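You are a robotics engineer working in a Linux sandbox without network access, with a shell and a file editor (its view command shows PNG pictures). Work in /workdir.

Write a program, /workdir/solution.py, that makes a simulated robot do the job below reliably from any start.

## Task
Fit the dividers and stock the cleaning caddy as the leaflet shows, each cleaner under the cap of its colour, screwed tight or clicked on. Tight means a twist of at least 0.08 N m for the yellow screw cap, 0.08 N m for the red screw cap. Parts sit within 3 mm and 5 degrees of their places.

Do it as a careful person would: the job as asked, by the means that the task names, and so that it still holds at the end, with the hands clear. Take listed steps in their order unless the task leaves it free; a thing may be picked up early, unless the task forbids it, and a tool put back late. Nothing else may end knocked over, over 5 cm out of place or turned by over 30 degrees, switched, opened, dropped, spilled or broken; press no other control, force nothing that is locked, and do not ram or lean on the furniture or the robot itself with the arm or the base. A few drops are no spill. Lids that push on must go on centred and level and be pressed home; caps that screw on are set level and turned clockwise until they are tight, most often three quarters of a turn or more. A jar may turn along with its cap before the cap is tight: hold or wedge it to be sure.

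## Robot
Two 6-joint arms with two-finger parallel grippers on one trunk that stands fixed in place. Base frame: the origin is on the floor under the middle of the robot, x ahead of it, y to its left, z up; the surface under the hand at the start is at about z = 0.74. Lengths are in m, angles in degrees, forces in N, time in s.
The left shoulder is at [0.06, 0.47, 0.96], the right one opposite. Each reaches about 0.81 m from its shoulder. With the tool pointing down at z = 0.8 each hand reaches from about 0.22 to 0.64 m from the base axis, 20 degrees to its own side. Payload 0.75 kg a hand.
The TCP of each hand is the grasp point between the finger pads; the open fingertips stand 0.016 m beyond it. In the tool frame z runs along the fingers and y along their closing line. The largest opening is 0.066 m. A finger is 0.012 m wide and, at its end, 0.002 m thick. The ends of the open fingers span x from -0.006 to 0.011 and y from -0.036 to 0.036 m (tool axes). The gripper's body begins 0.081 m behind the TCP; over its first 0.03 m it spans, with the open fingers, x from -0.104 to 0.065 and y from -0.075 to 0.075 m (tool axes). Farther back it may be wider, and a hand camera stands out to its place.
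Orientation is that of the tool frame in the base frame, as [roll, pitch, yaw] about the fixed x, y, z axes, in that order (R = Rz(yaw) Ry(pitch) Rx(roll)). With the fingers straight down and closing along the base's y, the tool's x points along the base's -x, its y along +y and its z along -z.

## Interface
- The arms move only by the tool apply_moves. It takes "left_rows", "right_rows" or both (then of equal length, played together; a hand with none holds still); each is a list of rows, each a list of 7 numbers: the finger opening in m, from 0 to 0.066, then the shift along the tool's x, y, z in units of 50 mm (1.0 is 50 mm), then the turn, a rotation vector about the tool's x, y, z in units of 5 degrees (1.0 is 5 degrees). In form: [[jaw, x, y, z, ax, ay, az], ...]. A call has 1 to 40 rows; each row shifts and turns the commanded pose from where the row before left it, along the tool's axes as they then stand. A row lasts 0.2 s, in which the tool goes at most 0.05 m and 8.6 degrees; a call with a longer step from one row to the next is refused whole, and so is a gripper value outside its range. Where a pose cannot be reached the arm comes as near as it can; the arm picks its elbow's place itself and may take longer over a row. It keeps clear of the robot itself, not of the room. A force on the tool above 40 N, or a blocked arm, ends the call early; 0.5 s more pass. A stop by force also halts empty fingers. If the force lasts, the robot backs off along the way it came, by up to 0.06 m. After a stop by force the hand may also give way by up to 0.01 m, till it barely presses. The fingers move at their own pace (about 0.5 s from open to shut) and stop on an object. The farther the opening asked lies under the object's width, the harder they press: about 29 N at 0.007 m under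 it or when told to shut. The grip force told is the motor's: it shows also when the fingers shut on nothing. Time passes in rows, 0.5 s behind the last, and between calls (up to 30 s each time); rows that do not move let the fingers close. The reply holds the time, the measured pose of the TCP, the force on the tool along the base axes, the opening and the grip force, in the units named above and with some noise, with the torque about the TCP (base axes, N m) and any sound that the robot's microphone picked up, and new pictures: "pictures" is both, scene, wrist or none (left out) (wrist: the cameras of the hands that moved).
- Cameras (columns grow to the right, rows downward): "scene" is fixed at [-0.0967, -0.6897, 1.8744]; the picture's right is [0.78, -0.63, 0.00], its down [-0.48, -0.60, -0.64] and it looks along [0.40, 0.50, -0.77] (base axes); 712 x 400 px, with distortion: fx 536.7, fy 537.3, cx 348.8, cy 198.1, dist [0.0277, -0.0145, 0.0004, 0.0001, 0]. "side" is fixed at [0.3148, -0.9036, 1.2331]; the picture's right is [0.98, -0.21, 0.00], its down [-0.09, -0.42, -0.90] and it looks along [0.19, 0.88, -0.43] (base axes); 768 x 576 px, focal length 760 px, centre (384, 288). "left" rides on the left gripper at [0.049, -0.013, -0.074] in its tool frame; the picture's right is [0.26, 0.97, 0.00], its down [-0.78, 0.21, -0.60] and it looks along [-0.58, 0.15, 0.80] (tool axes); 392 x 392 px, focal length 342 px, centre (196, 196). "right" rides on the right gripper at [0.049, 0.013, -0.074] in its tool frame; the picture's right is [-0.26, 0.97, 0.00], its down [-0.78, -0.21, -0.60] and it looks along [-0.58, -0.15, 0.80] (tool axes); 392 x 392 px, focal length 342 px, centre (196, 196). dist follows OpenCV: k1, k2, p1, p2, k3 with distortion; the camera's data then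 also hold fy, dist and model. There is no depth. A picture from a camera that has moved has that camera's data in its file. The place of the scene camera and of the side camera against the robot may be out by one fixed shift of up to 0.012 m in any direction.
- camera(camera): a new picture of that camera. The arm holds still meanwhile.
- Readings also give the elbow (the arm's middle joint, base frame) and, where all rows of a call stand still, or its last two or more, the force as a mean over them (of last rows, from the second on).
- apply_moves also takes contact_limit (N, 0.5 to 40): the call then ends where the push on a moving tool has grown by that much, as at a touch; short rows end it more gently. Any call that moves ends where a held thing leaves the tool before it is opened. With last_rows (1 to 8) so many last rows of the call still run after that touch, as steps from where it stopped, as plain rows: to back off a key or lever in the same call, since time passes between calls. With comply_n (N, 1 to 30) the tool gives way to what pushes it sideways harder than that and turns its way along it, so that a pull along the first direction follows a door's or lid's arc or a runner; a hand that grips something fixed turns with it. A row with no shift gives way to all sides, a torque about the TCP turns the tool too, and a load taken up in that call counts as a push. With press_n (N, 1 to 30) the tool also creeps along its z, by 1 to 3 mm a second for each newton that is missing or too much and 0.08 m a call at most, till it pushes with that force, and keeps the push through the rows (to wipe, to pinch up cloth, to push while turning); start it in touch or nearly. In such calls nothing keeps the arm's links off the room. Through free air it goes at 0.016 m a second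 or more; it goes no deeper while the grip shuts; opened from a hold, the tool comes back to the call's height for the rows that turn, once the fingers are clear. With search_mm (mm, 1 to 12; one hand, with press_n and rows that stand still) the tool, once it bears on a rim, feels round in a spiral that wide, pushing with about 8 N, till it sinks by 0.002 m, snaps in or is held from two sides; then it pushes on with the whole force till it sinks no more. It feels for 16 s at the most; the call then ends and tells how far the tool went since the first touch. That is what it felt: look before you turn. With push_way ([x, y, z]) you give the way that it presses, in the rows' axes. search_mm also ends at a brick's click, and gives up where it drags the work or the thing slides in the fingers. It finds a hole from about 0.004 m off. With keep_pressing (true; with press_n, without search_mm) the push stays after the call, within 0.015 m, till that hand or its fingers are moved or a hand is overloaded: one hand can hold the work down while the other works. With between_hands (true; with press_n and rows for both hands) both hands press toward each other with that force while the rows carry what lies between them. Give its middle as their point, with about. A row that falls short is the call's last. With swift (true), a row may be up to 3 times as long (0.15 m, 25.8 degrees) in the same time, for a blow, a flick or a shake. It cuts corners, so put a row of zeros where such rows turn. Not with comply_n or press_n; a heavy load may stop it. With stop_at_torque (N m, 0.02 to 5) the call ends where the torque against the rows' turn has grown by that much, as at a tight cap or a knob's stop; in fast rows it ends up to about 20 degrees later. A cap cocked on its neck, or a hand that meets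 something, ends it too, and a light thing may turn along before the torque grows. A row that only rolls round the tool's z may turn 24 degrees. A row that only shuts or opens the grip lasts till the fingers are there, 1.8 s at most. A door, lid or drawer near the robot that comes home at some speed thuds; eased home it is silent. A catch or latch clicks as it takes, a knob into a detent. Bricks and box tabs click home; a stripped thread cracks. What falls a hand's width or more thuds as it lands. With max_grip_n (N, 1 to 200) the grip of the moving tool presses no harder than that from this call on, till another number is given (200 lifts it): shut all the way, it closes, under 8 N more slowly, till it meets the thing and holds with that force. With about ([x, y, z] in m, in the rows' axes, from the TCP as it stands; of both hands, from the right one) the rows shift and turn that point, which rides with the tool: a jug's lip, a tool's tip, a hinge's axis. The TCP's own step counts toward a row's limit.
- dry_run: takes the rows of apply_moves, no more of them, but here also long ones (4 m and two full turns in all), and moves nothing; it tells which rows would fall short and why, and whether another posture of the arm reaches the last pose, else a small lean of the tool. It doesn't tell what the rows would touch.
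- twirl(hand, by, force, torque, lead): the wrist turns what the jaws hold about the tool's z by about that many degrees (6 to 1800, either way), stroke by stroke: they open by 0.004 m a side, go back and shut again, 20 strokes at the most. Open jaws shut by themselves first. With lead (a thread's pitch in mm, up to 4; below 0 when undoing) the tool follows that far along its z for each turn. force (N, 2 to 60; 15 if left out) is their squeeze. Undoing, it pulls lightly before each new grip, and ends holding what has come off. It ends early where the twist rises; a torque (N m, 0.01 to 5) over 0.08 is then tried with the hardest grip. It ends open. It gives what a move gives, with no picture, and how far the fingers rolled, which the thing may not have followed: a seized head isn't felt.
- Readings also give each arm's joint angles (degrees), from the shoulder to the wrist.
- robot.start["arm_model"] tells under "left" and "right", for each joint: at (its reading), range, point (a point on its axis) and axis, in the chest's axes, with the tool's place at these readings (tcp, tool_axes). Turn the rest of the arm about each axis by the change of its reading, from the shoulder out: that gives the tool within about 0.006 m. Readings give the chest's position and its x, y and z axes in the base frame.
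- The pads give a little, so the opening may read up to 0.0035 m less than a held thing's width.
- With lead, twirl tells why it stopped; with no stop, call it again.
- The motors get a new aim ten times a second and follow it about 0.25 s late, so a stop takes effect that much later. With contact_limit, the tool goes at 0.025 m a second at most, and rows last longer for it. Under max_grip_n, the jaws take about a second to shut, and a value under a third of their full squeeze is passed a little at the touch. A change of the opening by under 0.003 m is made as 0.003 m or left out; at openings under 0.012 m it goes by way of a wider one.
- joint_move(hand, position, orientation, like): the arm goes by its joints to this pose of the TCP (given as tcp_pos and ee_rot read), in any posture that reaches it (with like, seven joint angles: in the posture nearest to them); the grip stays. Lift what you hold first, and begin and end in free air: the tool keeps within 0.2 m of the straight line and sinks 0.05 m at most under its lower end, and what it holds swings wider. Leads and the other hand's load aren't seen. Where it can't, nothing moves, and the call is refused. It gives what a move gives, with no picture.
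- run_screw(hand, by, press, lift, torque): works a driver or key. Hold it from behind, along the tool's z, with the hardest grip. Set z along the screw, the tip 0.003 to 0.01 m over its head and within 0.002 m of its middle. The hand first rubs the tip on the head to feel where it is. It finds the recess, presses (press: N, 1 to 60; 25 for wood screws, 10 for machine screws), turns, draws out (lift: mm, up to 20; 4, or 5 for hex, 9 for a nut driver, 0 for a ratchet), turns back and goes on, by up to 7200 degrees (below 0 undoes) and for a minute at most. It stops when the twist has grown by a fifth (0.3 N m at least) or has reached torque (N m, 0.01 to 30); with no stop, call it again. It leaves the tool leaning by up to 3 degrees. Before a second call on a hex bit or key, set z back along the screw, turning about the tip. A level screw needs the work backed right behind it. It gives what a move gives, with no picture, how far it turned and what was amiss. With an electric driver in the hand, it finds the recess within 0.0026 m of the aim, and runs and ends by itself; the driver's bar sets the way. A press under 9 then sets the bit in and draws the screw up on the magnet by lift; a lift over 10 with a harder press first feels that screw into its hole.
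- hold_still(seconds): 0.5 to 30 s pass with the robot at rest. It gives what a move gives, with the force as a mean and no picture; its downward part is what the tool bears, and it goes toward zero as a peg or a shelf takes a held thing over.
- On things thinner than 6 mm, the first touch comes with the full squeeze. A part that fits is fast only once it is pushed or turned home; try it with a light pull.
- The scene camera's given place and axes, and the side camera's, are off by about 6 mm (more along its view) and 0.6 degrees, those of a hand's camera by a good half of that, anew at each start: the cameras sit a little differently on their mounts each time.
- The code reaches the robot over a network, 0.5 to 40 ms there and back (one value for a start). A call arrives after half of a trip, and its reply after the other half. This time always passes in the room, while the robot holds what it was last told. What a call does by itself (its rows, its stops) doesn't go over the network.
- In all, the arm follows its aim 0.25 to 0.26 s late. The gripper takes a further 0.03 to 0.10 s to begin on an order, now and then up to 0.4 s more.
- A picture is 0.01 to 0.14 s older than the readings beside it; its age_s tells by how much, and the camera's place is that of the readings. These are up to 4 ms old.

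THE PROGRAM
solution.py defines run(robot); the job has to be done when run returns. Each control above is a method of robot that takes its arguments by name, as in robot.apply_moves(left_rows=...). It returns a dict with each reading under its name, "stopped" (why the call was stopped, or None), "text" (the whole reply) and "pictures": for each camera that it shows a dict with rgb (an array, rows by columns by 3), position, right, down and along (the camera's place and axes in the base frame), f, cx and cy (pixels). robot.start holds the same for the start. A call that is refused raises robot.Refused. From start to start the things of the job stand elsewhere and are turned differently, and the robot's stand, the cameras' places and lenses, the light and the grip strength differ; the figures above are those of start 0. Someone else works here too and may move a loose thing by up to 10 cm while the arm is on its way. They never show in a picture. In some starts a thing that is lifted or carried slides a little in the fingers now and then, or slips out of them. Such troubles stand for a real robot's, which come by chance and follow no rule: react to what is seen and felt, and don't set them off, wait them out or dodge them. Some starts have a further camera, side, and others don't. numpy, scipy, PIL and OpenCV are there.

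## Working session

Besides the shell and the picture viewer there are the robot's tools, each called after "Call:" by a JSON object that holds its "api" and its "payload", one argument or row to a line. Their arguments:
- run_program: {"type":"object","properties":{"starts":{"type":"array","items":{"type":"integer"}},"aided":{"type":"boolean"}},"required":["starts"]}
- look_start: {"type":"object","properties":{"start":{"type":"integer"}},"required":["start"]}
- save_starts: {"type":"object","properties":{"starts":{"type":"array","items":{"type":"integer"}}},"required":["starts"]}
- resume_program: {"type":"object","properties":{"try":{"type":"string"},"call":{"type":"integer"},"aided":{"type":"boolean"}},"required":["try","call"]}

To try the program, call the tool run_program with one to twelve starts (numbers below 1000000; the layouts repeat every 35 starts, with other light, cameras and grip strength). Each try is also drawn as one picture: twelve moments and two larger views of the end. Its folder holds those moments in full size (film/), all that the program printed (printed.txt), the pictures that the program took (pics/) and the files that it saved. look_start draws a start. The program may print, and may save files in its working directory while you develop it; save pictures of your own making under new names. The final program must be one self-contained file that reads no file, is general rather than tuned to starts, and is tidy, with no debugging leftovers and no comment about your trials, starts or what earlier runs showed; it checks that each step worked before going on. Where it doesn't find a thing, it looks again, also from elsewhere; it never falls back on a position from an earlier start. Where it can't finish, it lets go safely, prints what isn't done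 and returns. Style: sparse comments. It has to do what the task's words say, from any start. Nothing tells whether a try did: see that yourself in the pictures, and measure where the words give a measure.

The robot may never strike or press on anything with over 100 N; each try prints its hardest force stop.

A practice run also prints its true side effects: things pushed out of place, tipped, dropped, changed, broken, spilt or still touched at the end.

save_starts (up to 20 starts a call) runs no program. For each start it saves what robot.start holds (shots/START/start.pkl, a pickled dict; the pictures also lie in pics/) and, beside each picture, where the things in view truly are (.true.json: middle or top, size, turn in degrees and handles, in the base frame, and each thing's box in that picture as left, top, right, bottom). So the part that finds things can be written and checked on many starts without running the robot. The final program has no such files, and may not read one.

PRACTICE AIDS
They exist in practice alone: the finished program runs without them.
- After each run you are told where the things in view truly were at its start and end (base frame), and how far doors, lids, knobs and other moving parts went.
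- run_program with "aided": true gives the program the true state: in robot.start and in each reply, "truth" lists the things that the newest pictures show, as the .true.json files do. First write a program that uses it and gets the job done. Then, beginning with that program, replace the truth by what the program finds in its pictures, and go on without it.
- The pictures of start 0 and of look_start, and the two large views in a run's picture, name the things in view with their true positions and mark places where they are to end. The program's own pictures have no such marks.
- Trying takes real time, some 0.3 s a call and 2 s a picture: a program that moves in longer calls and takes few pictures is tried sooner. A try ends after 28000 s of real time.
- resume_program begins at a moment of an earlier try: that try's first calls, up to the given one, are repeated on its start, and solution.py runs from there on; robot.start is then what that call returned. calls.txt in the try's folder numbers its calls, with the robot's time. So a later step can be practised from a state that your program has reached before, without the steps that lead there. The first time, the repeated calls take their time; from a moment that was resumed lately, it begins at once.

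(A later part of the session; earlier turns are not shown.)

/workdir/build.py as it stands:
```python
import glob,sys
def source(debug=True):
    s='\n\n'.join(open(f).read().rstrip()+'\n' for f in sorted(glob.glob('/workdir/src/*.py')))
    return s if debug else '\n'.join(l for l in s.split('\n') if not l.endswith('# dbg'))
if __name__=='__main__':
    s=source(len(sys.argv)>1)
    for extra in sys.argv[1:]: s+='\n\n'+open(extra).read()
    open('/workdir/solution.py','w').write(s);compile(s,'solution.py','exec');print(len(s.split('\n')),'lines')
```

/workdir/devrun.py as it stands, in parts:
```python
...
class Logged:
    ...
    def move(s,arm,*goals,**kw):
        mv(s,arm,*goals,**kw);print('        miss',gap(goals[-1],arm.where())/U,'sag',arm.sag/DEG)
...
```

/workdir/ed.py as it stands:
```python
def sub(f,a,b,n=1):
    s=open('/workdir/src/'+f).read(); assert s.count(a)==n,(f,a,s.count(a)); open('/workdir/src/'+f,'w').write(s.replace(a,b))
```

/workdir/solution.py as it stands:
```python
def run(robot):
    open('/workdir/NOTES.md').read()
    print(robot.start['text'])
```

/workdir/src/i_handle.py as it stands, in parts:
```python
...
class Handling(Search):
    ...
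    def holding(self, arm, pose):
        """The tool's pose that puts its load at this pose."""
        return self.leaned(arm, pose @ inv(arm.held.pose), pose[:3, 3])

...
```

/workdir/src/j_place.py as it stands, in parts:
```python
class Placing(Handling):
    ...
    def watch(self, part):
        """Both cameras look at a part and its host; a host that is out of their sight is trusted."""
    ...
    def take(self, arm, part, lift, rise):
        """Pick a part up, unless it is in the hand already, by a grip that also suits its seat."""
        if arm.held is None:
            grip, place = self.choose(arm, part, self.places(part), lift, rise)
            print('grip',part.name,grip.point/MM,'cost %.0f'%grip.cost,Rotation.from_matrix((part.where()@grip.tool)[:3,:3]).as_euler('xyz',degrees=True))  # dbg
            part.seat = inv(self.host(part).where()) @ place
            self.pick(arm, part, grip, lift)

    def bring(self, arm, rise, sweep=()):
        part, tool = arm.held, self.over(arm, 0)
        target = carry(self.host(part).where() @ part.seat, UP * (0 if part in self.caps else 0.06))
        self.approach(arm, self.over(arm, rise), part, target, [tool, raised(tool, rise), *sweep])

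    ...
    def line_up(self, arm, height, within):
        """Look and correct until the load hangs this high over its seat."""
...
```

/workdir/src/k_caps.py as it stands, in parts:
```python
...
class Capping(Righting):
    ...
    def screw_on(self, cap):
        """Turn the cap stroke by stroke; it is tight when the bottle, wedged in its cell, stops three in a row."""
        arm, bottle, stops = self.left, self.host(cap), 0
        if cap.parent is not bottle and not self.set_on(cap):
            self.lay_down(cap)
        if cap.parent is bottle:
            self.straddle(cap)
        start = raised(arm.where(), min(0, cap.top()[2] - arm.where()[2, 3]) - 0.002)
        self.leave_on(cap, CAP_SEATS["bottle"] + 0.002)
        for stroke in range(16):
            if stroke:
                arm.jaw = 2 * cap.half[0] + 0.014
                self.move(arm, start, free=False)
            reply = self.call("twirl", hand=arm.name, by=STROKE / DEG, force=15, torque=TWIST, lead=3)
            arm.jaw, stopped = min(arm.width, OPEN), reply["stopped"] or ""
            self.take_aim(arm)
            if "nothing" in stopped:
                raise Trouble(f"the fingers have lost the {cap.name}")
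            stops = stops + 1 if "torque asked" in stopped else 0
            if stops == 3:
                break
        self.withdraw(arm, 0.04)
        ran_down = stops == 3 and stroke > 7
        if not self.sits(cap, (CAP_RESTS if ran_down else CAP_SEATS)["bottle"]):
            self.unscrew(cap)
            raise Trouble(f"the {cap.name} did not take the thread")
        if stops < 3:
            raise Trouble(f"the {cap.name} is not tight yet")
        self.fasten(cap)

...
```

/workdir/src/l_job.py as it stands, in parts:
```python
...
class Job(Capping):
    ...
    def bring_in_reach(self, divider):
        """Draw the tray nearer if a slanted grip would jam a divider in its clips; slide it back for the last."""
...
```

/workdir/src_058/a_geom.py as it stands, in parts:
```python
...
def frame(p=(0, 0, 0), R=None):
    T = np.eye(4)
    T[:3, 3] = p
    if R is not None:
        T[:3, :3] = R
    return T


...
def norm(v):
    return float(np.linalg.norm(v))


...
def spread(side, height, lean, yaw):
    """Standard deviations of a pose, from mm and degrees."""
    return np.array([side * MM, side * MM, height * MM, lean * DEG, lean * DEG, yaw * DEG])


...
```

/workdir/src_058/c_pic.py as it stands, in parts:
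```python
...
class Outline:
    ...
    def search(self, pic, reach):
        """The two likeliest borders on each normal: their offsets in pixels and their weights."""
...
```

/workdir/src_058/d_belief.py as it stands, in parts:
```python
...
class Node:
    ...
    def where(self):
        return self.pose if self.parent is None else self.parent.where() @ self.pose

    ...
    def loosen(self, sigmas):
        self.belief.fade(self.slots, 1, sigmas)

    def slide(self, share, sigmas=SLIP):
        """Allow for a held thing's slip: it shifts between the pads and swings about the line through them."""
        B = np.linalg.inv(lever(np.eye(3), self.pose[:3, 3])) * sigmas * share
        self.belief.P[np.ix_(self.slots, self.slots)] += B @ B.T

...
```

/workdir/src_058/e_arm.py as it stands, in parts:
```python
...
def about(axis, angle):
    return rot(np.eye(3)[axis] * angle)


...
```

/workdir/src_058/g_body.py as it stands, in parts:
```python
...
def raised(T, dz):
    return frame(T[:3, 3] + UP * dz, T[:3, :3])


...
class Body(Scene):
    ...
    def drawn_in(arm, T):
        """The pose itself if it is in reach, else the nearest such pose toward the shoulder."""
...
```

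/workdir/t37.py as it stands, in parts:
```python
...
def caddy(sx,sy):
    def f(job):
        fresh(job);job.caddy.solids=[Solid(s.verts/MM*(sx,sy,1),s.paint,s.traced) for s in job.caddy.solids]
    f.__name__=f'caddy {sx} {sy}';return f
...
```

View /workdir/v/m.png

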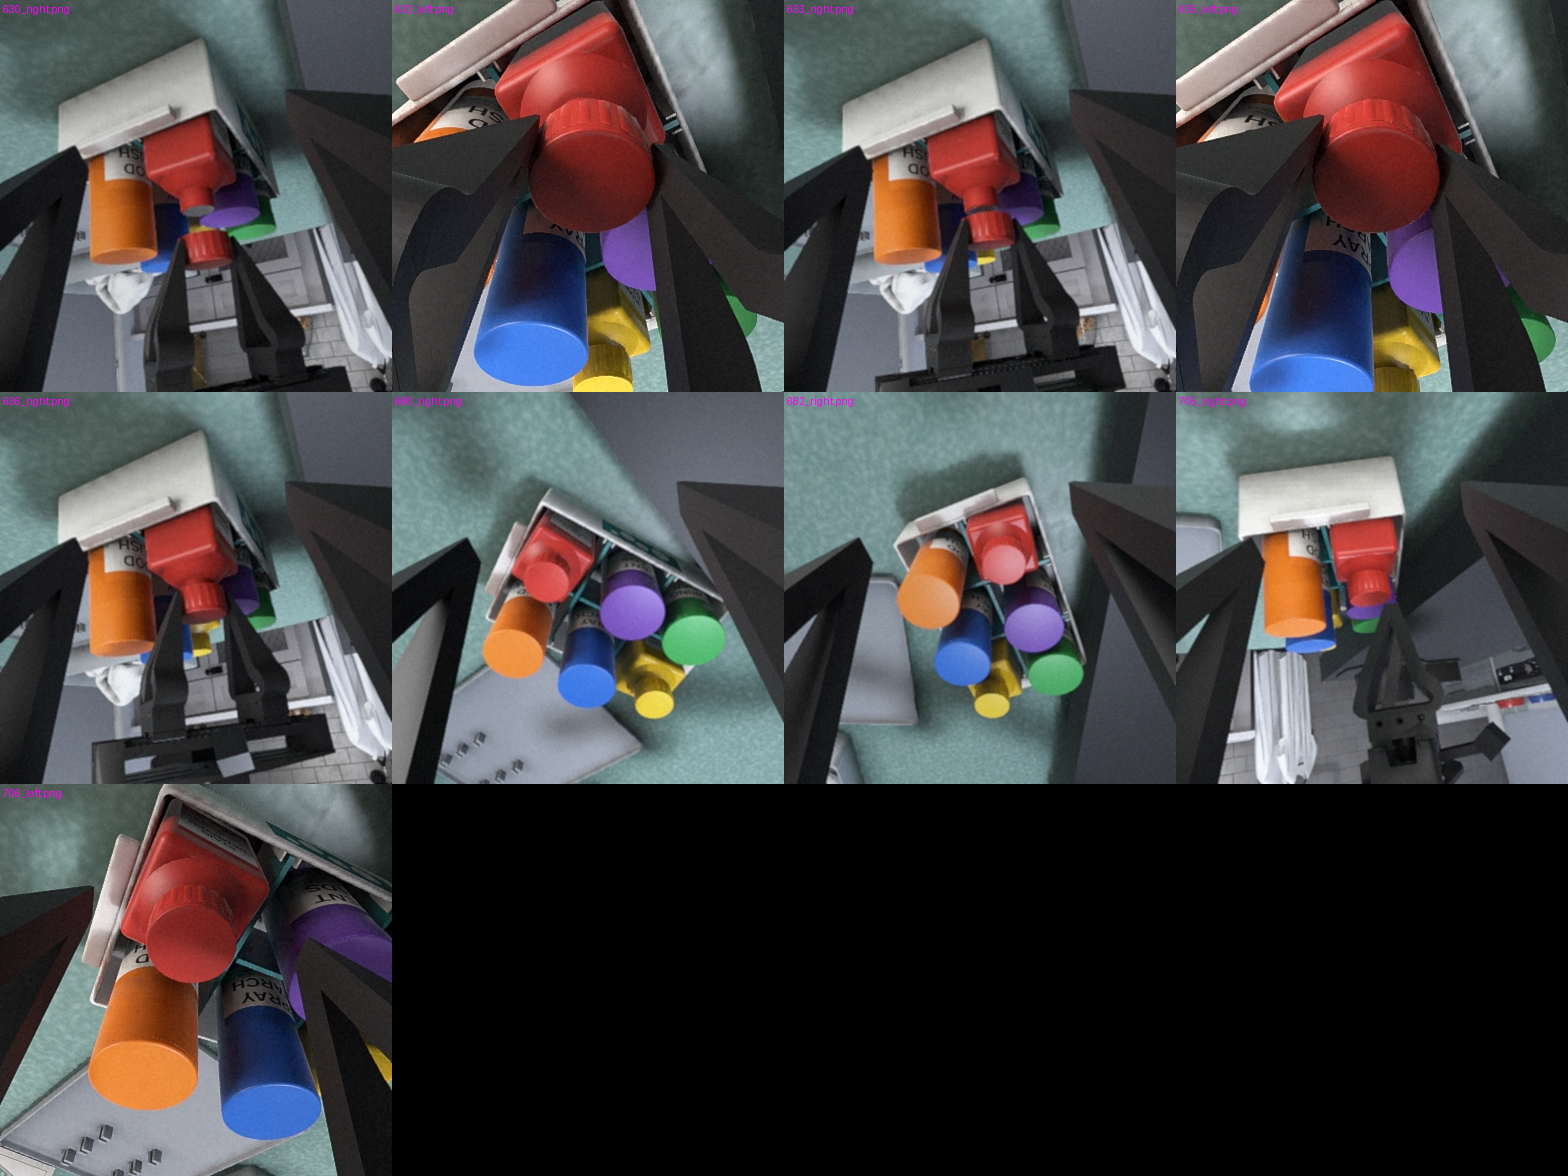

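```bash
cd /workdir && cat > t69.py <<'E'
import glob,re,collections,numpy as np
np.set_printoptions(suppress=True,precision=0,linewidth=200)
for f in sorted(glob.glob('runs/04[78]*/full.txt')+glob.glob('runs/05*/full.txt')):
    prev=None;out=[];k=0
    for l in open(f):
        m=re.match(r'\[(\d+)\] (\d+)s (\S+) .*?l \[([^\]]+)\] w([\d.]+)',l)
        if l.startswith('=== screw'):
            print(f[5:18],l.split()[2][:3],' | '.join(out));out=[];k=0
        if not m: continue
        t,p=int(m[2]),np.array(eval(m[4]))*1e3
        if m[3]=='twirl':
            k+=1
            r=re.search(r'rolled: ([-\d.]+)',l);n=re.search(r'strokes: (\d+)',l);why='T' if 'asked' in l else 'N' if 'nothing' in l else '' if re.search(r'\]  \[',l) else '?'+l.split('] ')[3][:40]
            if why or t-prev[0]>12: out.append(f"{k}{why} {t-prev[0]}s {r and r[1][:-2]}/{n and n[1]} {','.join('%.0f'%x for x in p-prev[1])} w{float(m[5])*1e3:.0f}")
        prev=t,p
E
python3 t69.py
```

```text
047_start4017 yel 8T 41s 62/2 -3,-3,-10 w66 | 9T 14s 13/2 -1,-4,1 w54 | 10T 15s 21/2 -5,-2,2 w54
047_start4017 red 8T 14s 40/2 -1,-2,3 w52 | 9T 13s 8/2 0,0,0 w54 | 10T 14s 13/2 0,1,-7 w54
047_start4018 yel 8T 20s 60/2 3,-3,3 w66 | 9T 13s 4/2 1,0,1 w53 | 10T 13s 6/2 -1,2,-1 w53
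047_start4018 red 8T 16s 28/2 4,3,-4 w54 | 9T 19s 23/2 -1,1,1 w66 | 10T 12s 0/2 1,1,-1 w52 | 11T 13s 5/2 2,2,-1 w53 | 12T 13s 0/2 -3,-0,-1 w53 | 13T 13s 5/2 3,1,1 w53
047_start4019 yel 8T 14s 18/2 -1,-1,0 w53 | 9T 13s 5/2 -3,-0,0 w53 | 10T 13s 6/2 0,1,0 w53
047_start4019 red 8T 15s 52/2 2,-2,4 w53 | 9T 13s 8/2 4,-0,-2 w54 | 10T 23s 33/3 -4,-1,0 w53
047_start4020 yel 8T 14s 40/2 -7,-0,-4 w53 | 9T 25s 8/2 3,-4,2 w66 | 10T 13s 8/2 -3,-2,-1 w53 | 11T 13s 0/2 0,-0,-1 w53 | 12T 13s 6/2 -1,0,-2 w53 | 13T 13s 0/2 -1,-1,0 w53
047_start4020 red 8T 45s 85/3 -1,-2,-2 w66 | 9T 14s 12/2 -1,-2,-0 w53 | 10T 15s 26/2 -5,-2,-3 w52
047_start4021 yel 8T 15s 40/2 1,-1,-0 w53 | 9T 12s 12/2 -2,1,-2 w54 | 10T 19s 8/2 -0,-0,-2 w66
047_start4021 red 8T 15s 28/2 -0,-1,-1 w54 | 9T 13s 8/2 2,1,1 w54 | 10T 13s 8/2 1,1,-0 w54
047_start4022 yel 8T 15s 43/2 3,-2,2 w54 | 9T 12s 5/2 -1,1,0 w53 | 10T 13s 5/2 1,0,-0 w53
047_start4022 red 8T 15s 50/2 0,-3,2 w52 | 9T 13s 8/2 2,-0,0 w54 | 10T 12s 14/2 -2,0,-3 w54
047_start4023 yel 2N 4s 0/0 -1,-1,0 w0
047_start4023 red 8T 16s 42/2 1,3,-10 w53 | 9T 14s 5/2 1,0,-0 w53 | 10T 13s 0/2 1,0,0 w54
047_start4024 yel 8T 14s 39/2 0,-0,1 w54 | 9T 13s 6/2 1,1,0 w53 | 10T 14s 20/2 0,-0,1 w54
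047_start4024 red 8T 15s 32/2 1,1,-3 w54 | 9T 26s 6/2 -3,-3,-6 w66 | 10T 13s 5/2 2,1,-0 w53
047_start4031 yel 8T 14s 23/2 -0,2,-1 w53 | 9T 14s 5/2 1,1,-3 w53 | 10T 13s 5/2 -2,-0,1 w53
047_start4031 red 8T 14s 28/2 0,-0,-3 w52 | 9T 13s 8/2 2,1,-5 w54 | 10T 19s 8/2 -2,2,-9 w66
047_start4036 yel 8T 15s 45/2 5,-0,1 w54 | 9T 13s 6/2 -0,2,-0 w53 | 10T 14s 6/2 -1,1,-0 w53
047_start4036 red 8T 14s 28/2 0,1,-1 w53 | 9T 19s 6/2 -1,-0,-6 w66 | 10T 14s 13/2 1,1,-1 w54
047_start4040 yel 8T 14s 40/2 -5,3,-6 w53 | 9T 13s 8/2 0,-1,-2 w54 | 10T 20s 8/2 -1,-0,-3 w66
047_start4040 red 8T 18s 76/2 -13,-7,3 w53 | 9T 13s 13/2 2,0,0 w55 | 10T 14s 8/2 1,0,0 w55
047_start4045 yel 8T 15s 35/2 5,-0,-1 w53 | 9T 13s 6/2 -2,0,-1 w52 | 10T 13s 5/2 0,1,-1 w53
047_start4045 red 8T 35s 76/2 -2,-5,-7 w66 | 9T 19s 42/2 -1,2,-0 w66 | 10T 13s 5/2 -1,-2,-2 w53
054_start4070 yel 8T 15s 64/2 -1,-1,-0 w54 | 9T 13s 9/2 1,-2,1 w54 | 10T 13s 8/2 2,-2,2 w54
054_start4070 red 8T 14s 28/2 -2,-0,-1 w53 | 9T 12s 8/2 1,0,1 w54 | 10T 13s 13/2 -1,-1,-1 w53
054_start4071 yel 8T 16s 40/2 5,-1,2 w53 | 9T 13s 8/2 1,1,2 w55 | 10T 14s 8/2 -0,2,-2 w53
054_start4071 red 8T 16s 43/2 2,2,-3 w53 | 9T 14s 13/2 -6,-2,-3 w53 | 10T 13s 6/2 -4,-0,-4 w54
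054_start4072 yel 8T 15s 34/2 -3,-1,-2 w54 | 9T 14s 5/2 0,-1,-3 w53 | 10T 19s 0/2 -0,-1,-2 w66
054_start4072 red 8T 17s 45/2 -1,1,-7 w53 | 9T 13s 8/2 2,2,-2 w54 | 10T 14s 9/2 -2,-1,-0 w54
```

```bash
cd /workdir && python3 - <<'E'
from ed import sub
sub('k_caps.py','stops three in a row','stops two in a row')
sub('k_caps.py','stops == 3','stops == 2',2)
sub('k_caps.py','stops < 3','stops < 2')
sub('k_caps.py','stroke > 7','stroke > 6')
E
cat > t70.py <<'E'
import glob,re,sys
for f in sorted(glob.glob('runs/04[6-9]*/full.txt')+glob.glob('runs/0[56]*/full.txt')):
    seg=[];on=False
    L=open(f).read().split('\n')
    for n,l in enumerate(L):
        if l.startswith('grip long'): on=True;seg=[];g=l[17:]
        if on and l.startswith('   off'): seg.append(' '.join('%.1f'%float(x) for x in re.findall(r'-?\d+\.\d+',l)))
        if on and l.startswith('trouble'):
            print(f[5:18],n,'FAIL',l[26:40],re.sub(' +',' ',g),'|'.join(seg[-2:]));seg=[]
        if on and l.startswith('=== fit_div'):
            on=False;print(f[5:18],n,'ok',re.sub(' +',' ',g),'|'.join(seg[-4:-2]))
E
python3 t70.py | cut -c1-200 | awk '/FAIL/ {print; f++} / ok / {o++; if (o%3==0) print} END {print f,o}'
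```

```text
046_start4013 81 FAIL does not go do  [ 70.00 0.00 45.00] cost 38 [167.01 19.26 85.79] -1.4 0.7 -1.4 0.3 0.3 -0.3|1.7 -4.0 50.5 -4.6 -0.3 1.0
046_start4014 103 FAIL does not go do  [ 55.00 0.00 45.00] cost 37 [167.19 19.19 86.52] 0.6 -0.1 1.0 -0.1 -0.2 0.4|1.8 -3.6 50.9 -4.0 -0.4 0.9
046_start4015 107 FAIL does not go do  [ 70.00 0.00 45.00] cost 41 [166.29 29.09 86.38] 0.2 -0.9 0.7 -0.2 0.1 0.2|2.2 -2.1 51.2 -4.3 -0.3 1.0
046_start4015 135 FAIL does not go do  [ 70.00 0.00 45.00] cost 41 [166.29 29.09 86.38] 1.5 -0.9 -0.7 0.1 0.1 0.3|2.2 -3.5 50.4 -4.4 -0.2 0.9
046_start4015 180 ok  [ 70.00 0.00 45.00] cost 41 [166.29 29.09 86.38] 0.5 0.1 -1.0 0.1 0.0 0.2|0.5 -1.3 43.4 -0.3 -0.2 0.1
046_start4016 110 FAIL is not where i  [ 70.00 0.00 45.00] cost 32 [170.25 19.85 85.96] 
047_start4017 103 FAIL does not go do  [ 70.00 0.00 45.00] cost 29 [173.06 29.95 93.40] 0.9 -1.7 0.0 0.1 -0.4 -0.1|3.4 -3.5 49.7 -4.8 -0.4 1.4
047_start4017 131 FAIL does not go do  [ 70.00 0.00 45.00] cost 29 [173.06 29.95 93.40] 1.1 1.1 -0.6 -0.0 0.2 -0.1|2.5 -3.9 50.8 -4.5 0.0 0.9
047_start4018 101 ok  [ 70.00 0.00 45.00] cost 38 [166.49 19.53 85.71] -0.2 -0.7 -0.4 -0.2 -0.1 -0.1|-0.5 -0.7 41.1 0.1 0.1 -0.2
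047_start4021 95 FAIL does not go do  [ 70.00 0.00 45.00] cost 44 [163.46 19.16 84.08] -0.3 1.3 0.4 0.2 0.4 0.1|2.4 -4.2 49.2 -6.0 0.5 1.4
047_start4021 154 ok  [ 70.00 0.00 45.00] cost 44 [163.46 19.16 84.08] 0.6 -1.2 2.0 -0.0 0.1 0.2|-0.3 -1.1 40.2 0.2 0.5 -0.1
047_start4022 83 FAIL does not go do  [ 70.00 0.00 45.00] cost 41 [165.83 29.23 82.99] -0.0 1.3 -1.1 0.1 -0.1 0.3|1.8 -4.1 50.6 -4.6 -0.0 1.1
047_start4024 109 ok  [ 70.00 0.00 45.00] cost 41 [165.89 29.05 83.31] 1.2 1.8 4.8 0.2 -0.8 -0.2|0.3 -1.4 38.0 0.4 -0.3 0.1
047_start4040 132 ok  [ 70.00 0.00 45.00] cost 41 [165.69 29.67 86.96] 2.2 0.6 1.6 -0.3 0.3 -0.2|1.1 -0.6 42.0 -0.1 -0.2 0.1
047_start4045 129 FAIL does not go do  [ 70.00 0.00 45.00] cost 41 [165.88 29.55 85.35] 0.9 -0.1 0.8 -0.1 0.0 0.2|2.2 -4.0 52.4 -4.8 -0.1 1.3
054_start4071 162 ok  [ 70.00 0.00 45.00] cost 29 [172.99 29.34 93.47] -2.1 0.8 1.8 -0.1 0.1 0.1|-0.9 -2.4 42.3 0.5 1.2 -0.3
056_start6020 113 FAIL does not go do  [ 70.00 0.00 45.00] cost 38 [166.57 19.50 85.60] -0.8 0.8 -2.2 0.0 0.1 0.4|2.5 -3.3 48.5 -4.8 -0.1 1.2
056_start6020 160 ok  [ 70.00 0.00 45.00] cost 38 [166.57 19.50 85.60] -1.2 1.7 -2.8 0.4 -0.1 0.1|0.0 -1.2 37.8 0.5 0.0 0.1
11 21
```

```bash
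cd /workdir && cat > x14.py <<'E'
# lead-in variants, then stop after the dividers
VAR={'A':[[(72,-3.5,6),(58,-3.5,6),(58,2,6),(47,2.5,3),(42,0,0)]],
     'B':[[(72,-2.5,6),(58,-2.5,6),(59,4,6)],[(47,4,3),(42,1.5,0)]],
     'C':[[(74,-2.5,8),(62,-2.5,8),(54,4.5,8),(45,4.5,7),(42,1.5,0)]],
     'D':[[(72,-2,6),(59,-2,6),(58,4.5,6),(47,4.5,5),(42,1.5,0)]]}
_fit=Job.fit_divider
def fit_divider(s,d):
    if not hasattr(d,'todo'): d.todo=list('ABCD')*(4 if d is s.dividers[0] else 2);s.rng.shuffle(d.todo)
    arm=s.left
    if d.origin is None and not d.fallen: s.bring_in_reach(d)
    while d.todo and not d.fallen:
        v=d.todo.pop()
        s.take(arm,d,0.04,DIVIDER_RISE);s.bring(arm,DIVIDER_RISE);s.line_up(arm,0.072,1.8*MM)
        end,seat=np.sign(inv(d.pose)[0,3]) or 1,s.caddy.where()@d.seat;c0=s.caddy.where()
        for part in VAR[v]:
            s.move(arm,*[s.holding(arm,seat@frame((end*a,0,h),about(1,end*dip/d.half[0]))) for h,a,dip in MM*np.array(part)],pace=0.004,free=False)
        s.caddy.loosen(spread(2,0,0,0.7));d.slide(0.25);s.watch(d)
        off=s.off(d,d.seat);loc=gap(np.eye(4),inv(s.caddy.where()@d.seat)@d.where())/U*(end,end,1,end,end,1)
        print('VAR',d.name[0]+d.name[-1],v,'FAIL' if off[2]>0.052 or norm(off[3:5])>3.5*DEG else 'ok',*loc.round(1),*(gap(c0,s.caddy.where())[:2]/MM).round(1))
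        s.move(arm,s.drawn_in(arm,raised(arm.where(),0.05)),pace=0.01,free=False)
        s.caddy.loosen(spread(2,0,0,0.7))
    _fit(s,d)
Job.fit_divider=fit_divider
_steps=Job.steps
def steps(s):
    for st in _steps(s):
        if st[1] in s.cleaners: return
        yield st
Job.steps=steps
E
python3 build.py devrun.py x14.py x9.py
```

```text
2762 lines
```

Call:
{"api": "run_program", "payload": {
  "starts": [4101,4102,4103,4104],
  "aided": true
}}

```text
start 4101: the program ran to its end; ended at 752 s after 666 calls; force stops 0; side effects: none; picture: runs/060_start4101/film.png
truly, at the start (base frame, m): cleaning caddy middle [0.505, -0.151, 0.771], turned -94.0 degrees; long divider middle [0.668, 0.12, 0.772], turned -90.0 degrees; short divider middle [0.628, 0.12, 0.772], turned -90.0 degrees; short divider middle [0.588, 0.12, 0.772], turned -90.0 degrees; yellow bottle middle [0.48, -0.504, 0.8], turned -89.0 degrees; blue can middle [0.477, -0.344, 0.807], turned -89.0 degrees; orange can middle [0.574, -0.422, 0.807], turned -89.0 degrees; green shaker middle [0.576, -0.502, 0.792], turned -89.0 degrees; purple shaker middle [0.573, -0.342, 0.792], turned -89.0 degrees; red bottle middle [0.478, -0.424, 0.8], turned -89.0 degrees; yellow screw cap middle [0.448, 0.12, 0.753], turned -90.0 degrees; blue spray cap middle [0.526, 0.042, 0.76], turned -90.0 degrees; orange spray cap middle [0.448, 0.198, 0.76], turned -90.0 degrees; green shaker lid middle [0.526, 0.12, 0.751], turned -90.0 degrees; purple shaker lid middle [0.448, 0.042, 0.751], turned -90.0 degrees; red screw cap middle [0.526, 0.198, 0.753], turned -90.0 degrees
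truly, at the end (base frame, m): cleaning caddy middle [0.294, 0.027, 0.771], turned -90.0 degrees; long divider middle [0.294, 0.028, 0.772], turned -90.0 degrees; short divider middle [0.294, -0.007, 0.772], turned -180.0 degrees; short divider middle [0.294, 0.062, 0.772], turned -180.0 degrees; yellow bottle middle [0.48, -0.504, 0.8], turned -89.0 degrees; blue can middle [0.477, -0.344, 0.807], turned -89.0 degrees; orange can middle [0.574, -0.422, 0.807], turned -89.0 degrees; green shaker middle [0.576, -0.502, 0.792], turned -89.0 degrees; purple shaker middle [0.573, -0.342, 0.792], turned -89.0 degrees; red bottle middle [0.478, -0.424, 0.8], turned -89.0 degrees; yellow screw cap middle [0.424, 0.116, 0.753], turned -88.0 degrees; blue spray cap middle [0.498, 0.04, 0.76], turned -88.0 degrees; orange spray cap middle [0.422, 0.194, 0.76], turned -88.0 degrees; green shaker lid middle [0.5, 0.119, 0.751], turned -88.0 degrees; purple shaker lid middle [0.428, 0.038, 0.751], turned -88.0 degrees; red screw cap middle [0.499, 0.197, 0.753], turned -87.0 degrees
{'no grip on the caddy is in reach': 1, 'the short divider 2 does not come over its place': 1}

start 4102: the program ran to its end; ended at 642 s after 545 calls; force stops 0; side effects: none; picture: runs/060_start4102/film.png
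truly, at the start (base frame, m): cleaning caddy middle [0.511, -0.09, 0.771], turned -89.0 degrees; long divider middle [0.668, 0.17, 0.772], turned -90.0 degrees; short divider middle [0.628, 0.17, 0.772], turned -90.0 degrees; short divider middle [0.588, 0.17, 0.772], turned -90.0 degrees; yellow bottle middle [0.492, -0.455, 0.8], turned -90.0 degrees; blue can middle [0.492, -0.295, 0.807], turned -90.0 degrees; orange can middle [0.588, -0.375, 0.807], turned -90.0 degrees; green shaker middle [0.588, -0.455, 0.792], turned -90.0 degrees; purple shaker middle [0.588, -0.295, 0.792], turned -90.0 degrees; red bottle middle [0.492, -0.375, 0.8], turned -90.0 degrees; yellow screw cap middle [0.464, 0.189, 0.753], turned 89.0 degrees; blue spray cap middle [0.526, 0.092, 0.76], turned -90.0 degrees; orange spray cap middle [0.448, 0.248, 0.76], turned -90.0 degrees; green shaker lid middle [0.526, 0.17, 0.751], turned -90.0 degrees; purple shaker lid middle [0.448, 0.092, 0.751], turned -90.0 degrees; red screw cap middle [0.526, 0.248, 0.753], turned -90.0 degrees
truly, at the end (base frame, m): cleaning caddy middle [0.307, 0.032, 0.771], turned -100.0 degrees; long divider middle [0.307, 0.032, 0.772], turned -100.0 degrees; short divider middle [0.3, -0.002, 0.772], turned -10.0 degrees; short divider middle [0.312, 0.066, 0.772], turned 170.0 degrees; yellow bottle middle [0.492, -0.455, 0.8], turned -90.0 degrees; blue can middle [0.492, -0.295, 0.807], turned -90.0 degrees; orange can middle [0.588, -0.375, 0.807], turned -90.0 degrees; green shaker middle [0.588, -0.455, 0.792], turned -90.0 degrees; purple shaker middle [0.588, -0.295, 0.792], turned -90.0 degrees; red bottle middle [0.492, -0.375, 0.8], turned -90.0 degrees; yellow screw cap middle [0.457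, 0.188, 0.753], turned 89.0 degrees; blue spray cap middle [0.516, 0.091, 0.76], turned -89.0 degrees; orange spray cap middle [0.441, 0.247, 0.76], turned -90.0 degrees; green shaker lid middle [0.517, 0.169, 0.751], turned -89.0 degrees; purple shaker lid middle [0.442, 0.091, 0.751], turned -89.0 degrees; red screw cap middle [0.517, 0.247, 0.753], turned -89.0 degrees
{'the caddy is not where it was': 1, 'the short divider 1 does not go down': 1}

start 4103: the program ran to its end; ended at 575 s after 502 calls; force stops 0; side effects: none; picture: runs/060_start4103/film.png
truly, at the start (base frame, m): cleaning caddy middle [0.505, -0.108, 0.771], turned -140.0 degrees; long divider middle [0.668, 0.17, 0.772], turned -90.0 degrees; short divider middle [0.628, 0.17, 0.772], turned -90.0 degrees; short divider middle [0.588, 0.17, 0.772], turned -90.0 degrees; yellow bottle middle [0.492, -0.455, 0.8], turned -90.0 degrees; blue can middle [0.492, -0.295, 0.807], turned -90.0 degrees; orange can middle [0.588, -0.375, 0.807], turned -90.0 degrees; green shaker middle [0.588, -0.455, 0.792], turned -90.0 degrees; purple shaker middle [0.588, -0.295, 0.792], turned -90.0 degrees; red bottle middle [0.492, -0.375, 0.8], turned -90.0 degrees; yellow screw cap middle [0.434, 0.318, 0.749], turned 131.0 degrees; blue spray cap middle [0.526, 0.092, 0.76], turned -90.0 degrees; orange spray cap middle [0.448, 0.248, 0.76], turned -90.0 degrees; green shaker lid middle [0.526, 0.17, 0.751], turned -90.0 degrees; purple shaker lid middle [0.448, 0.092, 0.751], turned -90.0 degrees; red screw cap middle [0.526, 0.248, 0.753], turned -90.0 degrees
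truly, at the end (base frame, m): cleaning caddy middle [0.309, 0.044, 0.771], turned -88.0 degrees; long divider middle [0.308, 0.044, 0.772], turned -88.0 degrees; short divider middle [0.31, 0.01, 0.772], turned -178.0 degrees; short divider middle [0.306, 0.079, 0.772], turned 2.0 degrees; yellow bottle middle [0.492, -0.455, 0.8], turned -90.0 degrees; blue can middle [0.492, -0.295, 0.807], turned -90.0 degrees; orange can middle [0.588, -0.375, 0.807], turned -90.0 degrees; green shaker middle [0.588, -0.455, 0.792], turned -90.0 degrees; purple shaker middle [0.588, -0.295, 0.792], turned -90.0 degrees; red bottle middle [0.492, -0.375, 0.8], turned -90.0 degrees; yellow screw cap middle [0.434, 0.318, 0.749], turned 131.0 degrees; blue spray cap middle [0.519, 0.091, 0.76], turned -90.0 degrees; orange spray cap middle [0.446, 0.247, 0.76], turned -90.0 degrees; green shaker lid middle [0.522, 0.169, 0.751], turned -89.0 degrees; purple shaker lid middle [0.446, 0.09, 0.751], turned -89.0 degrees; red screw cap middle [0.523, 0.247, 0.753], turned -90.0 degrees
{}

start 4104: the program ran to its end; ended at 653 s after 585 calls; force stops 0; side effects: none; picture: runs/060_start4104/film.png
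truly, at the start (base frame, m): cleaning caddy middle [0.574, -0.128, 0.771], turned -7.0 degrees; long divider middle [0.668, 0.17, 0.772], turned -90.0 degrees; short divider middle [0.628, 0.17, 0.772], turned -90.0 degrees; short divider middle [0.588, 0.17, 0.772], turned -90.0 degrees; yellow bottle middle [0.479, -0.452, 0.8], turned -90.0 degrees; blue can middle [0.479, -0.292, 0.807], turned -90.0 degrees; orange can middle [0.575, -0.371, 0.807], turned -90.0 degrees; green shaker middle [0.575, -0.451, 0.792], turned -90.0 degrees; purple shaker middle [0.575, -0.291, 0.792], turned -90.0 degrees; red bottle middle [0.479, -0.372, 0.8], turned -90.0 degrees; yellow screw cap middle [0.448, 0.17, 0.753], turned -90.0 degrees; blue spray cap middle [0.526, 0.092, 0.76], turned -90.0 degrees; orange spray cap middle [0.448, 0.248, 0.76], turned -90.0 degrees; green shaker lid middle [0.526, 0.17, 0.751], turned -90.0 degrees; purple shaker lid middle [0.448, 0.092, 0.751], turned -90.0 degrees; red screw cap middle [0.526, 0.248, 0.753], turned -90.0 degrees
truly, at the end (base frame, m): cleaning caddy middle [0.278, 0.08, 0.771], turned -86.0 degrees; long divider middle [0.278, 0.08, 0.772], turned -86.0 degrees; short divider middle [0.281, 0.046, 0.772], turned -176.0 degrees; short divider middle [0.275, 0.114, 0.772], turned 4.0 degrees; yellow bottle middle [0.479, -0.452, 0.8], turned -90.0 degrees; blue can middle [0.479, -0.292, 0.807], turned -90.0 degrees; orange can middle [0.575, -0.371, 0.807], turned -90.0 degrees; green shaker middle [0.575, -0.451, 0.792], turned -90.0 degrees; purple shaker middle [0.575, -0.291, 0.792], turned -90.0 degrees; red bottle middle [0.479, -0.372, 0.8], turned -90.0 degrees; yellow screw cap middle [0.445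, 0.169, 0.753], turned -89.0 degrees; blue spray cap middle [0.521, 0.092, 0.76], turned -90.0 degrees; orange spray cap middle [0.444, 0.247, 0.76], turned -89.0 degrees; green shaker lid middle [0.52, 0.17, 0.751], turned -89.0 degrees; purple shaker lid middle [0.445, 0.091, 0.751], turned -89.0 degrees; red screw cap middle [0.52, 0.248, 0.753], turned -89.0 degrees
{'the caddy is not where it was': 1}
```

```bash
cd /workdir && cat > t71.py <<'E'
import glob,sys,collections,numpy as np
np.set_printoptions(suppress=True,precision=1,linewidth=200)
R=collections.defaultdict(list)
for f in sorted(glob.glob(f'runs/{sys.argv[1]}*/full.txt')):
    for l in open(f):
        if l.startswith('VAR'):
            w=l.split();R[w[1],w[2]].append((w[3],[float(x) for x in w[4:]]))
            if w[3]=='FAIL': print(f[14:18],l.strip())
for k,v in sorted(R.items()):
    ok=np.array([x for s,x in v if s=='ok']);print(k,len(ok),'/',len(v),ok.mean(0),ok.std(0))
E
python3 t71.py 060
```

```text
4101 VAR lr A FAIL -2.9 -2.8 50.6 0.1 4.5 1.2 1.7 -0.2
4101 VAR s1 C FAIL -1.2 1.6 49.3 -0.6 8.2 -0.9 1.3 0.4
4101 VAR s1 D FAIL -1.6 1.2 49.5 -0.3 7.5 -1.0 1.8 -0.1
4101 VAR s2 D FAIL -3.6 2.0 48.7 0.0 7.3 -0.8 1.7 0.5
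4101 VAR s2 D FAIL -5.6 -0.9 49.7 -0.4 8.3 -0.2 1.1 0.2
4102 VAR s1 B FAIL -7.5 2.1 48.7 0.0 9.1 1.7 -3.7 -0.3
4102 VAR s1 B FAIL -7.7 2.5 48.8 0.2 9.5 1.2 -5.2 -0.1
4102 VAR s1 D FAIL -6.9 2.4 48.9 0.3 9.3 1.2 -2.9 0.7
4102 VAR s2 D FAIL -0.7 1.3 51.5 -0.9 5.8 -0.8 2.4 -1.9
4102 VAR s2 D FAIL -0.6 1.6 51.8 -0.5 5.7 -1.5 2.8 -2.4
4103 VAR lr B FAIL -3.2 -1.8 50.5 -0.3 4.5 0.8 1.7 -0.1
4103 VAR s1 D FAIL -1.3 1.8 52.8 -1.2 4.7 -2.1 2.9 -3.6
4103 VAR s1 C FAIL -1.4 0.6 49.5 -1.2 8.3 -1.2 2.0 0.3
4104 VAR lr A FAIL -3.8 -2.8 49.3 -0.1 4.8 1.3 1.7 -0.2
4104 VAR s1 C FAIL -2.7 0.5 49.8 -0.2 7.5 -0.9 1.7 0.6
4104 VAR s1 B FAIL -3.5 -0.1 45.5 0.6 8.8 -0.4 -1.0 1.9
4104 VAR s2 A FAIL -7.5 3.2 47.3 0.2 10.5 -1.6 -4.5 0.3
('lr', 'A') 14 / 16 [-1.1 -0.6 42.6  0.   0.1  0.1  0.3  0.2] [0.9 0.4 1.  0.2 0.1 0.2 0.5 0.9]
('lr', 'B') 15 / 16 [-0.7 -0.5 42.5  0.1 -0.1 -0.   0.3  1.2] [0.9 0.5 0.9 0.3 0.5 0.1 0.4 0.7]
('lr', 'C') 16 / 16 [-1.2 -0.4 42.8  0.1  0.1 -0.   0.6  2.2] [1.  0.5 1.  0.2 0.1 0.1 0.5 1. ]
('lr', 'D') 16 / 16 [-1.4 -0.3 43.6  0.1  0.8 -0.   0.6  2.2] [1.1 0.5 1.4 0.2 1.  0.1 0.6 0.9]
('s1', 'A') 8 / 8 [-0.8 -0.2 41.3 -0.1  0.2  0.  -0.   0.6] [0.5 0.5 1.  0.2 0.2 0.2 0.9 0.7]
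('s1', 'B') 5 / 8 [-0.4 -0.3 42.1 -0.   0.2 -0.1  1.4  0.2] [0.9 0.3 0.9 0.3 0.2 0.1 0.5 0.8]
('s1', 'C') 5 / 8 [-0.7  0.2 41.1  0.2  0.1  0.3  0.1  1.3] [0.5 0.5 1.  0.2 0.3 0.5 1.7 0.7]
('s1', 'D') 5 / 8 [-1.2 -0.2 41.9 -0.1  0.4  0.   1.6  0.8] [0.3 0.6 1.2 0.2 0.6 0.3 1.6 0.6]
('s2', 'A') 7 / 8 [-1.   0.7 42.5 -0.   0.2  0.1 -0.2  0.5] [0.4 1.4 1.1 0.3 0.1 0.1 0.5 0.9]
('s2', 'B') 8 / 8 [ 0.   1.  42.9 -0.2 -0.   0.  -0.5  0.2] [1.  1.3 0.6 0.1 0.5 0.3 1.6 0.6]
('s2', 'C') 7 / 7 [-1.   0.8 42.9 -0.2  0.1  0.2 -0.8  0.3] [0.2 1.5 0.7 0.2 0.1 0.2 2.9 0.5]
('s2', 'D') 4 / 8 [-0.9  2.  43.1 -0.2  0.   0.1 -3.2  0.4] [0.2 0.6 1.1 0.1 0.1 0.1 0.6 1. ]
```

```bash
cd /workdir && grep -n -B22 -A22 "no grip on the caddy" runs/060_start4101/full.txt | grep -v miss | cut -c1-170; python3 - <<'E'
s=open('/workdir/x14.py').read()
s=s.replace("     'B':","""     'E':[[(72,-3,4),(59,-3,4),(58,2,4),(50,2,3),(42,0.5,0)]],
     'F':[[(72,-3.5,6),(60,-3.5,6),(60,2.5,6),(56,2.5,3),(48,2,0),(42,0.5,0)]],
     'G':[[(72,-3,6),(59,-3,6),(58,3.5,6),(52,3.5,0),(42,1,0)]],
     'B':""").replace("list('ABCD')*(4 if d is s.dividers[0] else 2)","list('CG'*4 if d is s.dividers[0] else 'AEFG'*4)")
open('/workdir/x14.py','w').write(s)
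E
python3 build.py devrun.py x14.py x9.py
```

```text
15-   [12] right sees 
16-   [12] left sees orange_cap:0.97 red_cap:1.00 green_cap:0.97 blue_cap:1.00 short_divi:0.79 long_divid:0.97
17-   [12] right sees red_bottle:0.96 blue_can:0.95 orange_can:0.85 green_shak:0.90 purple_sha:0.94
18-   [12] left sees yellow_cap:0.93 orange_cap:1.00 blue_cap:0.94 green_cap:0.94 red_cap:1.00 short_divi:0.92 long_divid:0.99
19-   [12] right sees blue_cap:1.00 blue_can:0.80 short_divi:0.78 long_divid:0.94
20-   [12] left sees red_cap:1.00 orange_cap:1.00 caddy:0.65 short_divi:0.84 short_divi:0.81 long_divid:0.78
21-   [12] right sees purple_cap:0.90 blue_cap:1.00 long_divid:1.00
22-=== prepare caddy True call 12
23-=== checkpoint 012 call 12
24-[13] 18s 11  r [0.508, 0.0545, 0.8477] w0.066 g0.1 F[-5.8, -5.6, 0.0]  
25-   [14] right sees blue_cap:1.00 green_cap:0.96 orange_cap:0.97 red_cap:1.00 short_divi:0.78 long_divid:1.00 caddy:0.03
26-[15] 20s 4  r [0.4929, 0.0319, 0.8483] w0.066 g0.2 F[6.0, 5.6, -1.2]  
27-   [16] right sees blue_cap:1.00 yellow_cap:1.00 green_cap:0.97 orange_cap:0.97 red_cap:1.00 short_divi:0.77 caddy:0.04
28-[17] 22s 4  l [0.6036, 0.4625, 0.9219] w0.066 g0.0 F[-6.8, 0.1, -0.8]  
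29-   refit long divider 0.57 -> 0.88 [  1.25  -5.03  -2.72  -0.95   0.61   0.74]
30-   [18] left sees red_cap:1.00 green_cap:0.85 blue_cap:0.78 caddy:0.18 short_divi:0.41 short_divi:0.57 long_divid:0.88
31-[19] 26s 19  l [0.5841, 0.2169, 0.8963] w0.066 g0.0 F[-7.5, 4.1, -0.7]  
32-   [20] left sees long_divid:1.00 caddy:0.24
33-[21] 32s 23  l [0.596, 0.4935, 0.9691] w0.066 g0.0 F[-6.3, -0.3, -1.9]  
34-   [22] left sees red_cap:1.00 green_cap:0.85 blue_cap:0.81 purple_cap:1.00 short_divi:0.62 long_divid:0.89 caddy:0.14 short_divi:0.58
35-[23] 36s 17  l [0.5511, 0.2173, 0.9697] w0.066 g0.0 F[-7.2, 3.2, -1.7]  
36-   [24] left sees short_divi:0.84 long_divid:0.70 caddy:0.30
37:trouble: no grip on the caddy is in reach
38-      TRUE cleaning caddy [0.505, -0.151, 0.771] yaw=-94.0 tilt=0 foot_top_z=[0.74, 0.802]
39-[26] 37s 1  l [0.5514, 0.2171, 0.9695] w0.066 g0.0 F[-7.4, 3.1, -1.6]  
40-[27] 38s 3  l [0.5526, 0.2171, 0.9998] w0.066 g0.0 F[-6.9, 3.8, -2.5]  
42-[28] 39s joint_move  l [0.5529, 0.2161, 0.9963] w0.066 g0.1 F[4.8, -2.5, 1.5]  
43-[29] 39s 1  l [0.5528, 0.2161, 0.9962] w0.066 g0.0 F[4.7, -3.3, 1.7]  
44-[30] 40s 1  r [0.493, 0.0316, 0.8485] w0.066 g0.1 F[5.9, 6.4, -2.2]  
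45-[31] 41s 4  r [0.4929, 0.0329, 0.9087] w0.066 g0.0 F[-0.6, 0.1, -1.9]  
47-[32] 42s joint_move  r [0.4915, 0.0314, 0.9048] w0.066 g0.0 F[3.1, 2.6, 0.4]  
48-[33] 43s 1  r [0.4914, 0.0314, 0.9047] w0.066 g0.0 F[3.2, 2.5, 1.2]  
49-[34] 44s 3  r [0.4026, 0.1121, 0.8844] w0.066 g0.0 F[-4.8, -7.7, 0.3]  
50-   [35] right sees yellow_cap:1.00 orange_cap:1.00 green_cap:0.96 red_cap:0.97 short_divi:0.82 caddy:0.11
51-[36] 46s 6  r [0.5119, -0.0126, 0.9121] w0.066 g0.1 F[-5.0, -4.8, -0.2]  
52-   [37] right sees blue_cap:1.00 yellow_cap:1.00 green_cap:0.94 orange_cap:1.00 red_cap:1.00 short_divi:0.77 short_divi:0.85 long_divid:0.78 caddy:0.06
53-[38] 48s 7  r [0.3199, 0.127, 0.9092] w0.066 g0.2 F[-2.8, -7.4, -0.6]  
54-   [39] right sees yellow_cap:1.00 orange_cap:0.96 green_cap:0.97 red_cap:0.96 short_divi:0.97 long_divid:1.00 caddy:0.08
55-[40] 54s 21  r [0.3998, -0.3709, 1.02] w0.066 g0.2 F[-4.0, -0.5, -1.2]  
56-   [41] right sees red_bottle:0.95 yellow_bot:0.63 blue_can:1.00 orange_can:0.83 purple_sha:0.89 green_shak:0.97
57-[42] 55s 5  r [0.4293, -0.4301, 1.0209] w0.066 g0.1 F[-3.7, -0.1, -1.4]  
58-   [43] right sees red_bottle:0.97 yellow_bot:0.81 blue_can:0.93 orange_can:0.88 green_shak:0.87 purple_sha:0.91
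59-[44] 58s 7  r [0.3791, -0.1821, 1.0198] w0.066 g0.0 F[-3.1, -3.5, -1.6]  
2765 lines
```

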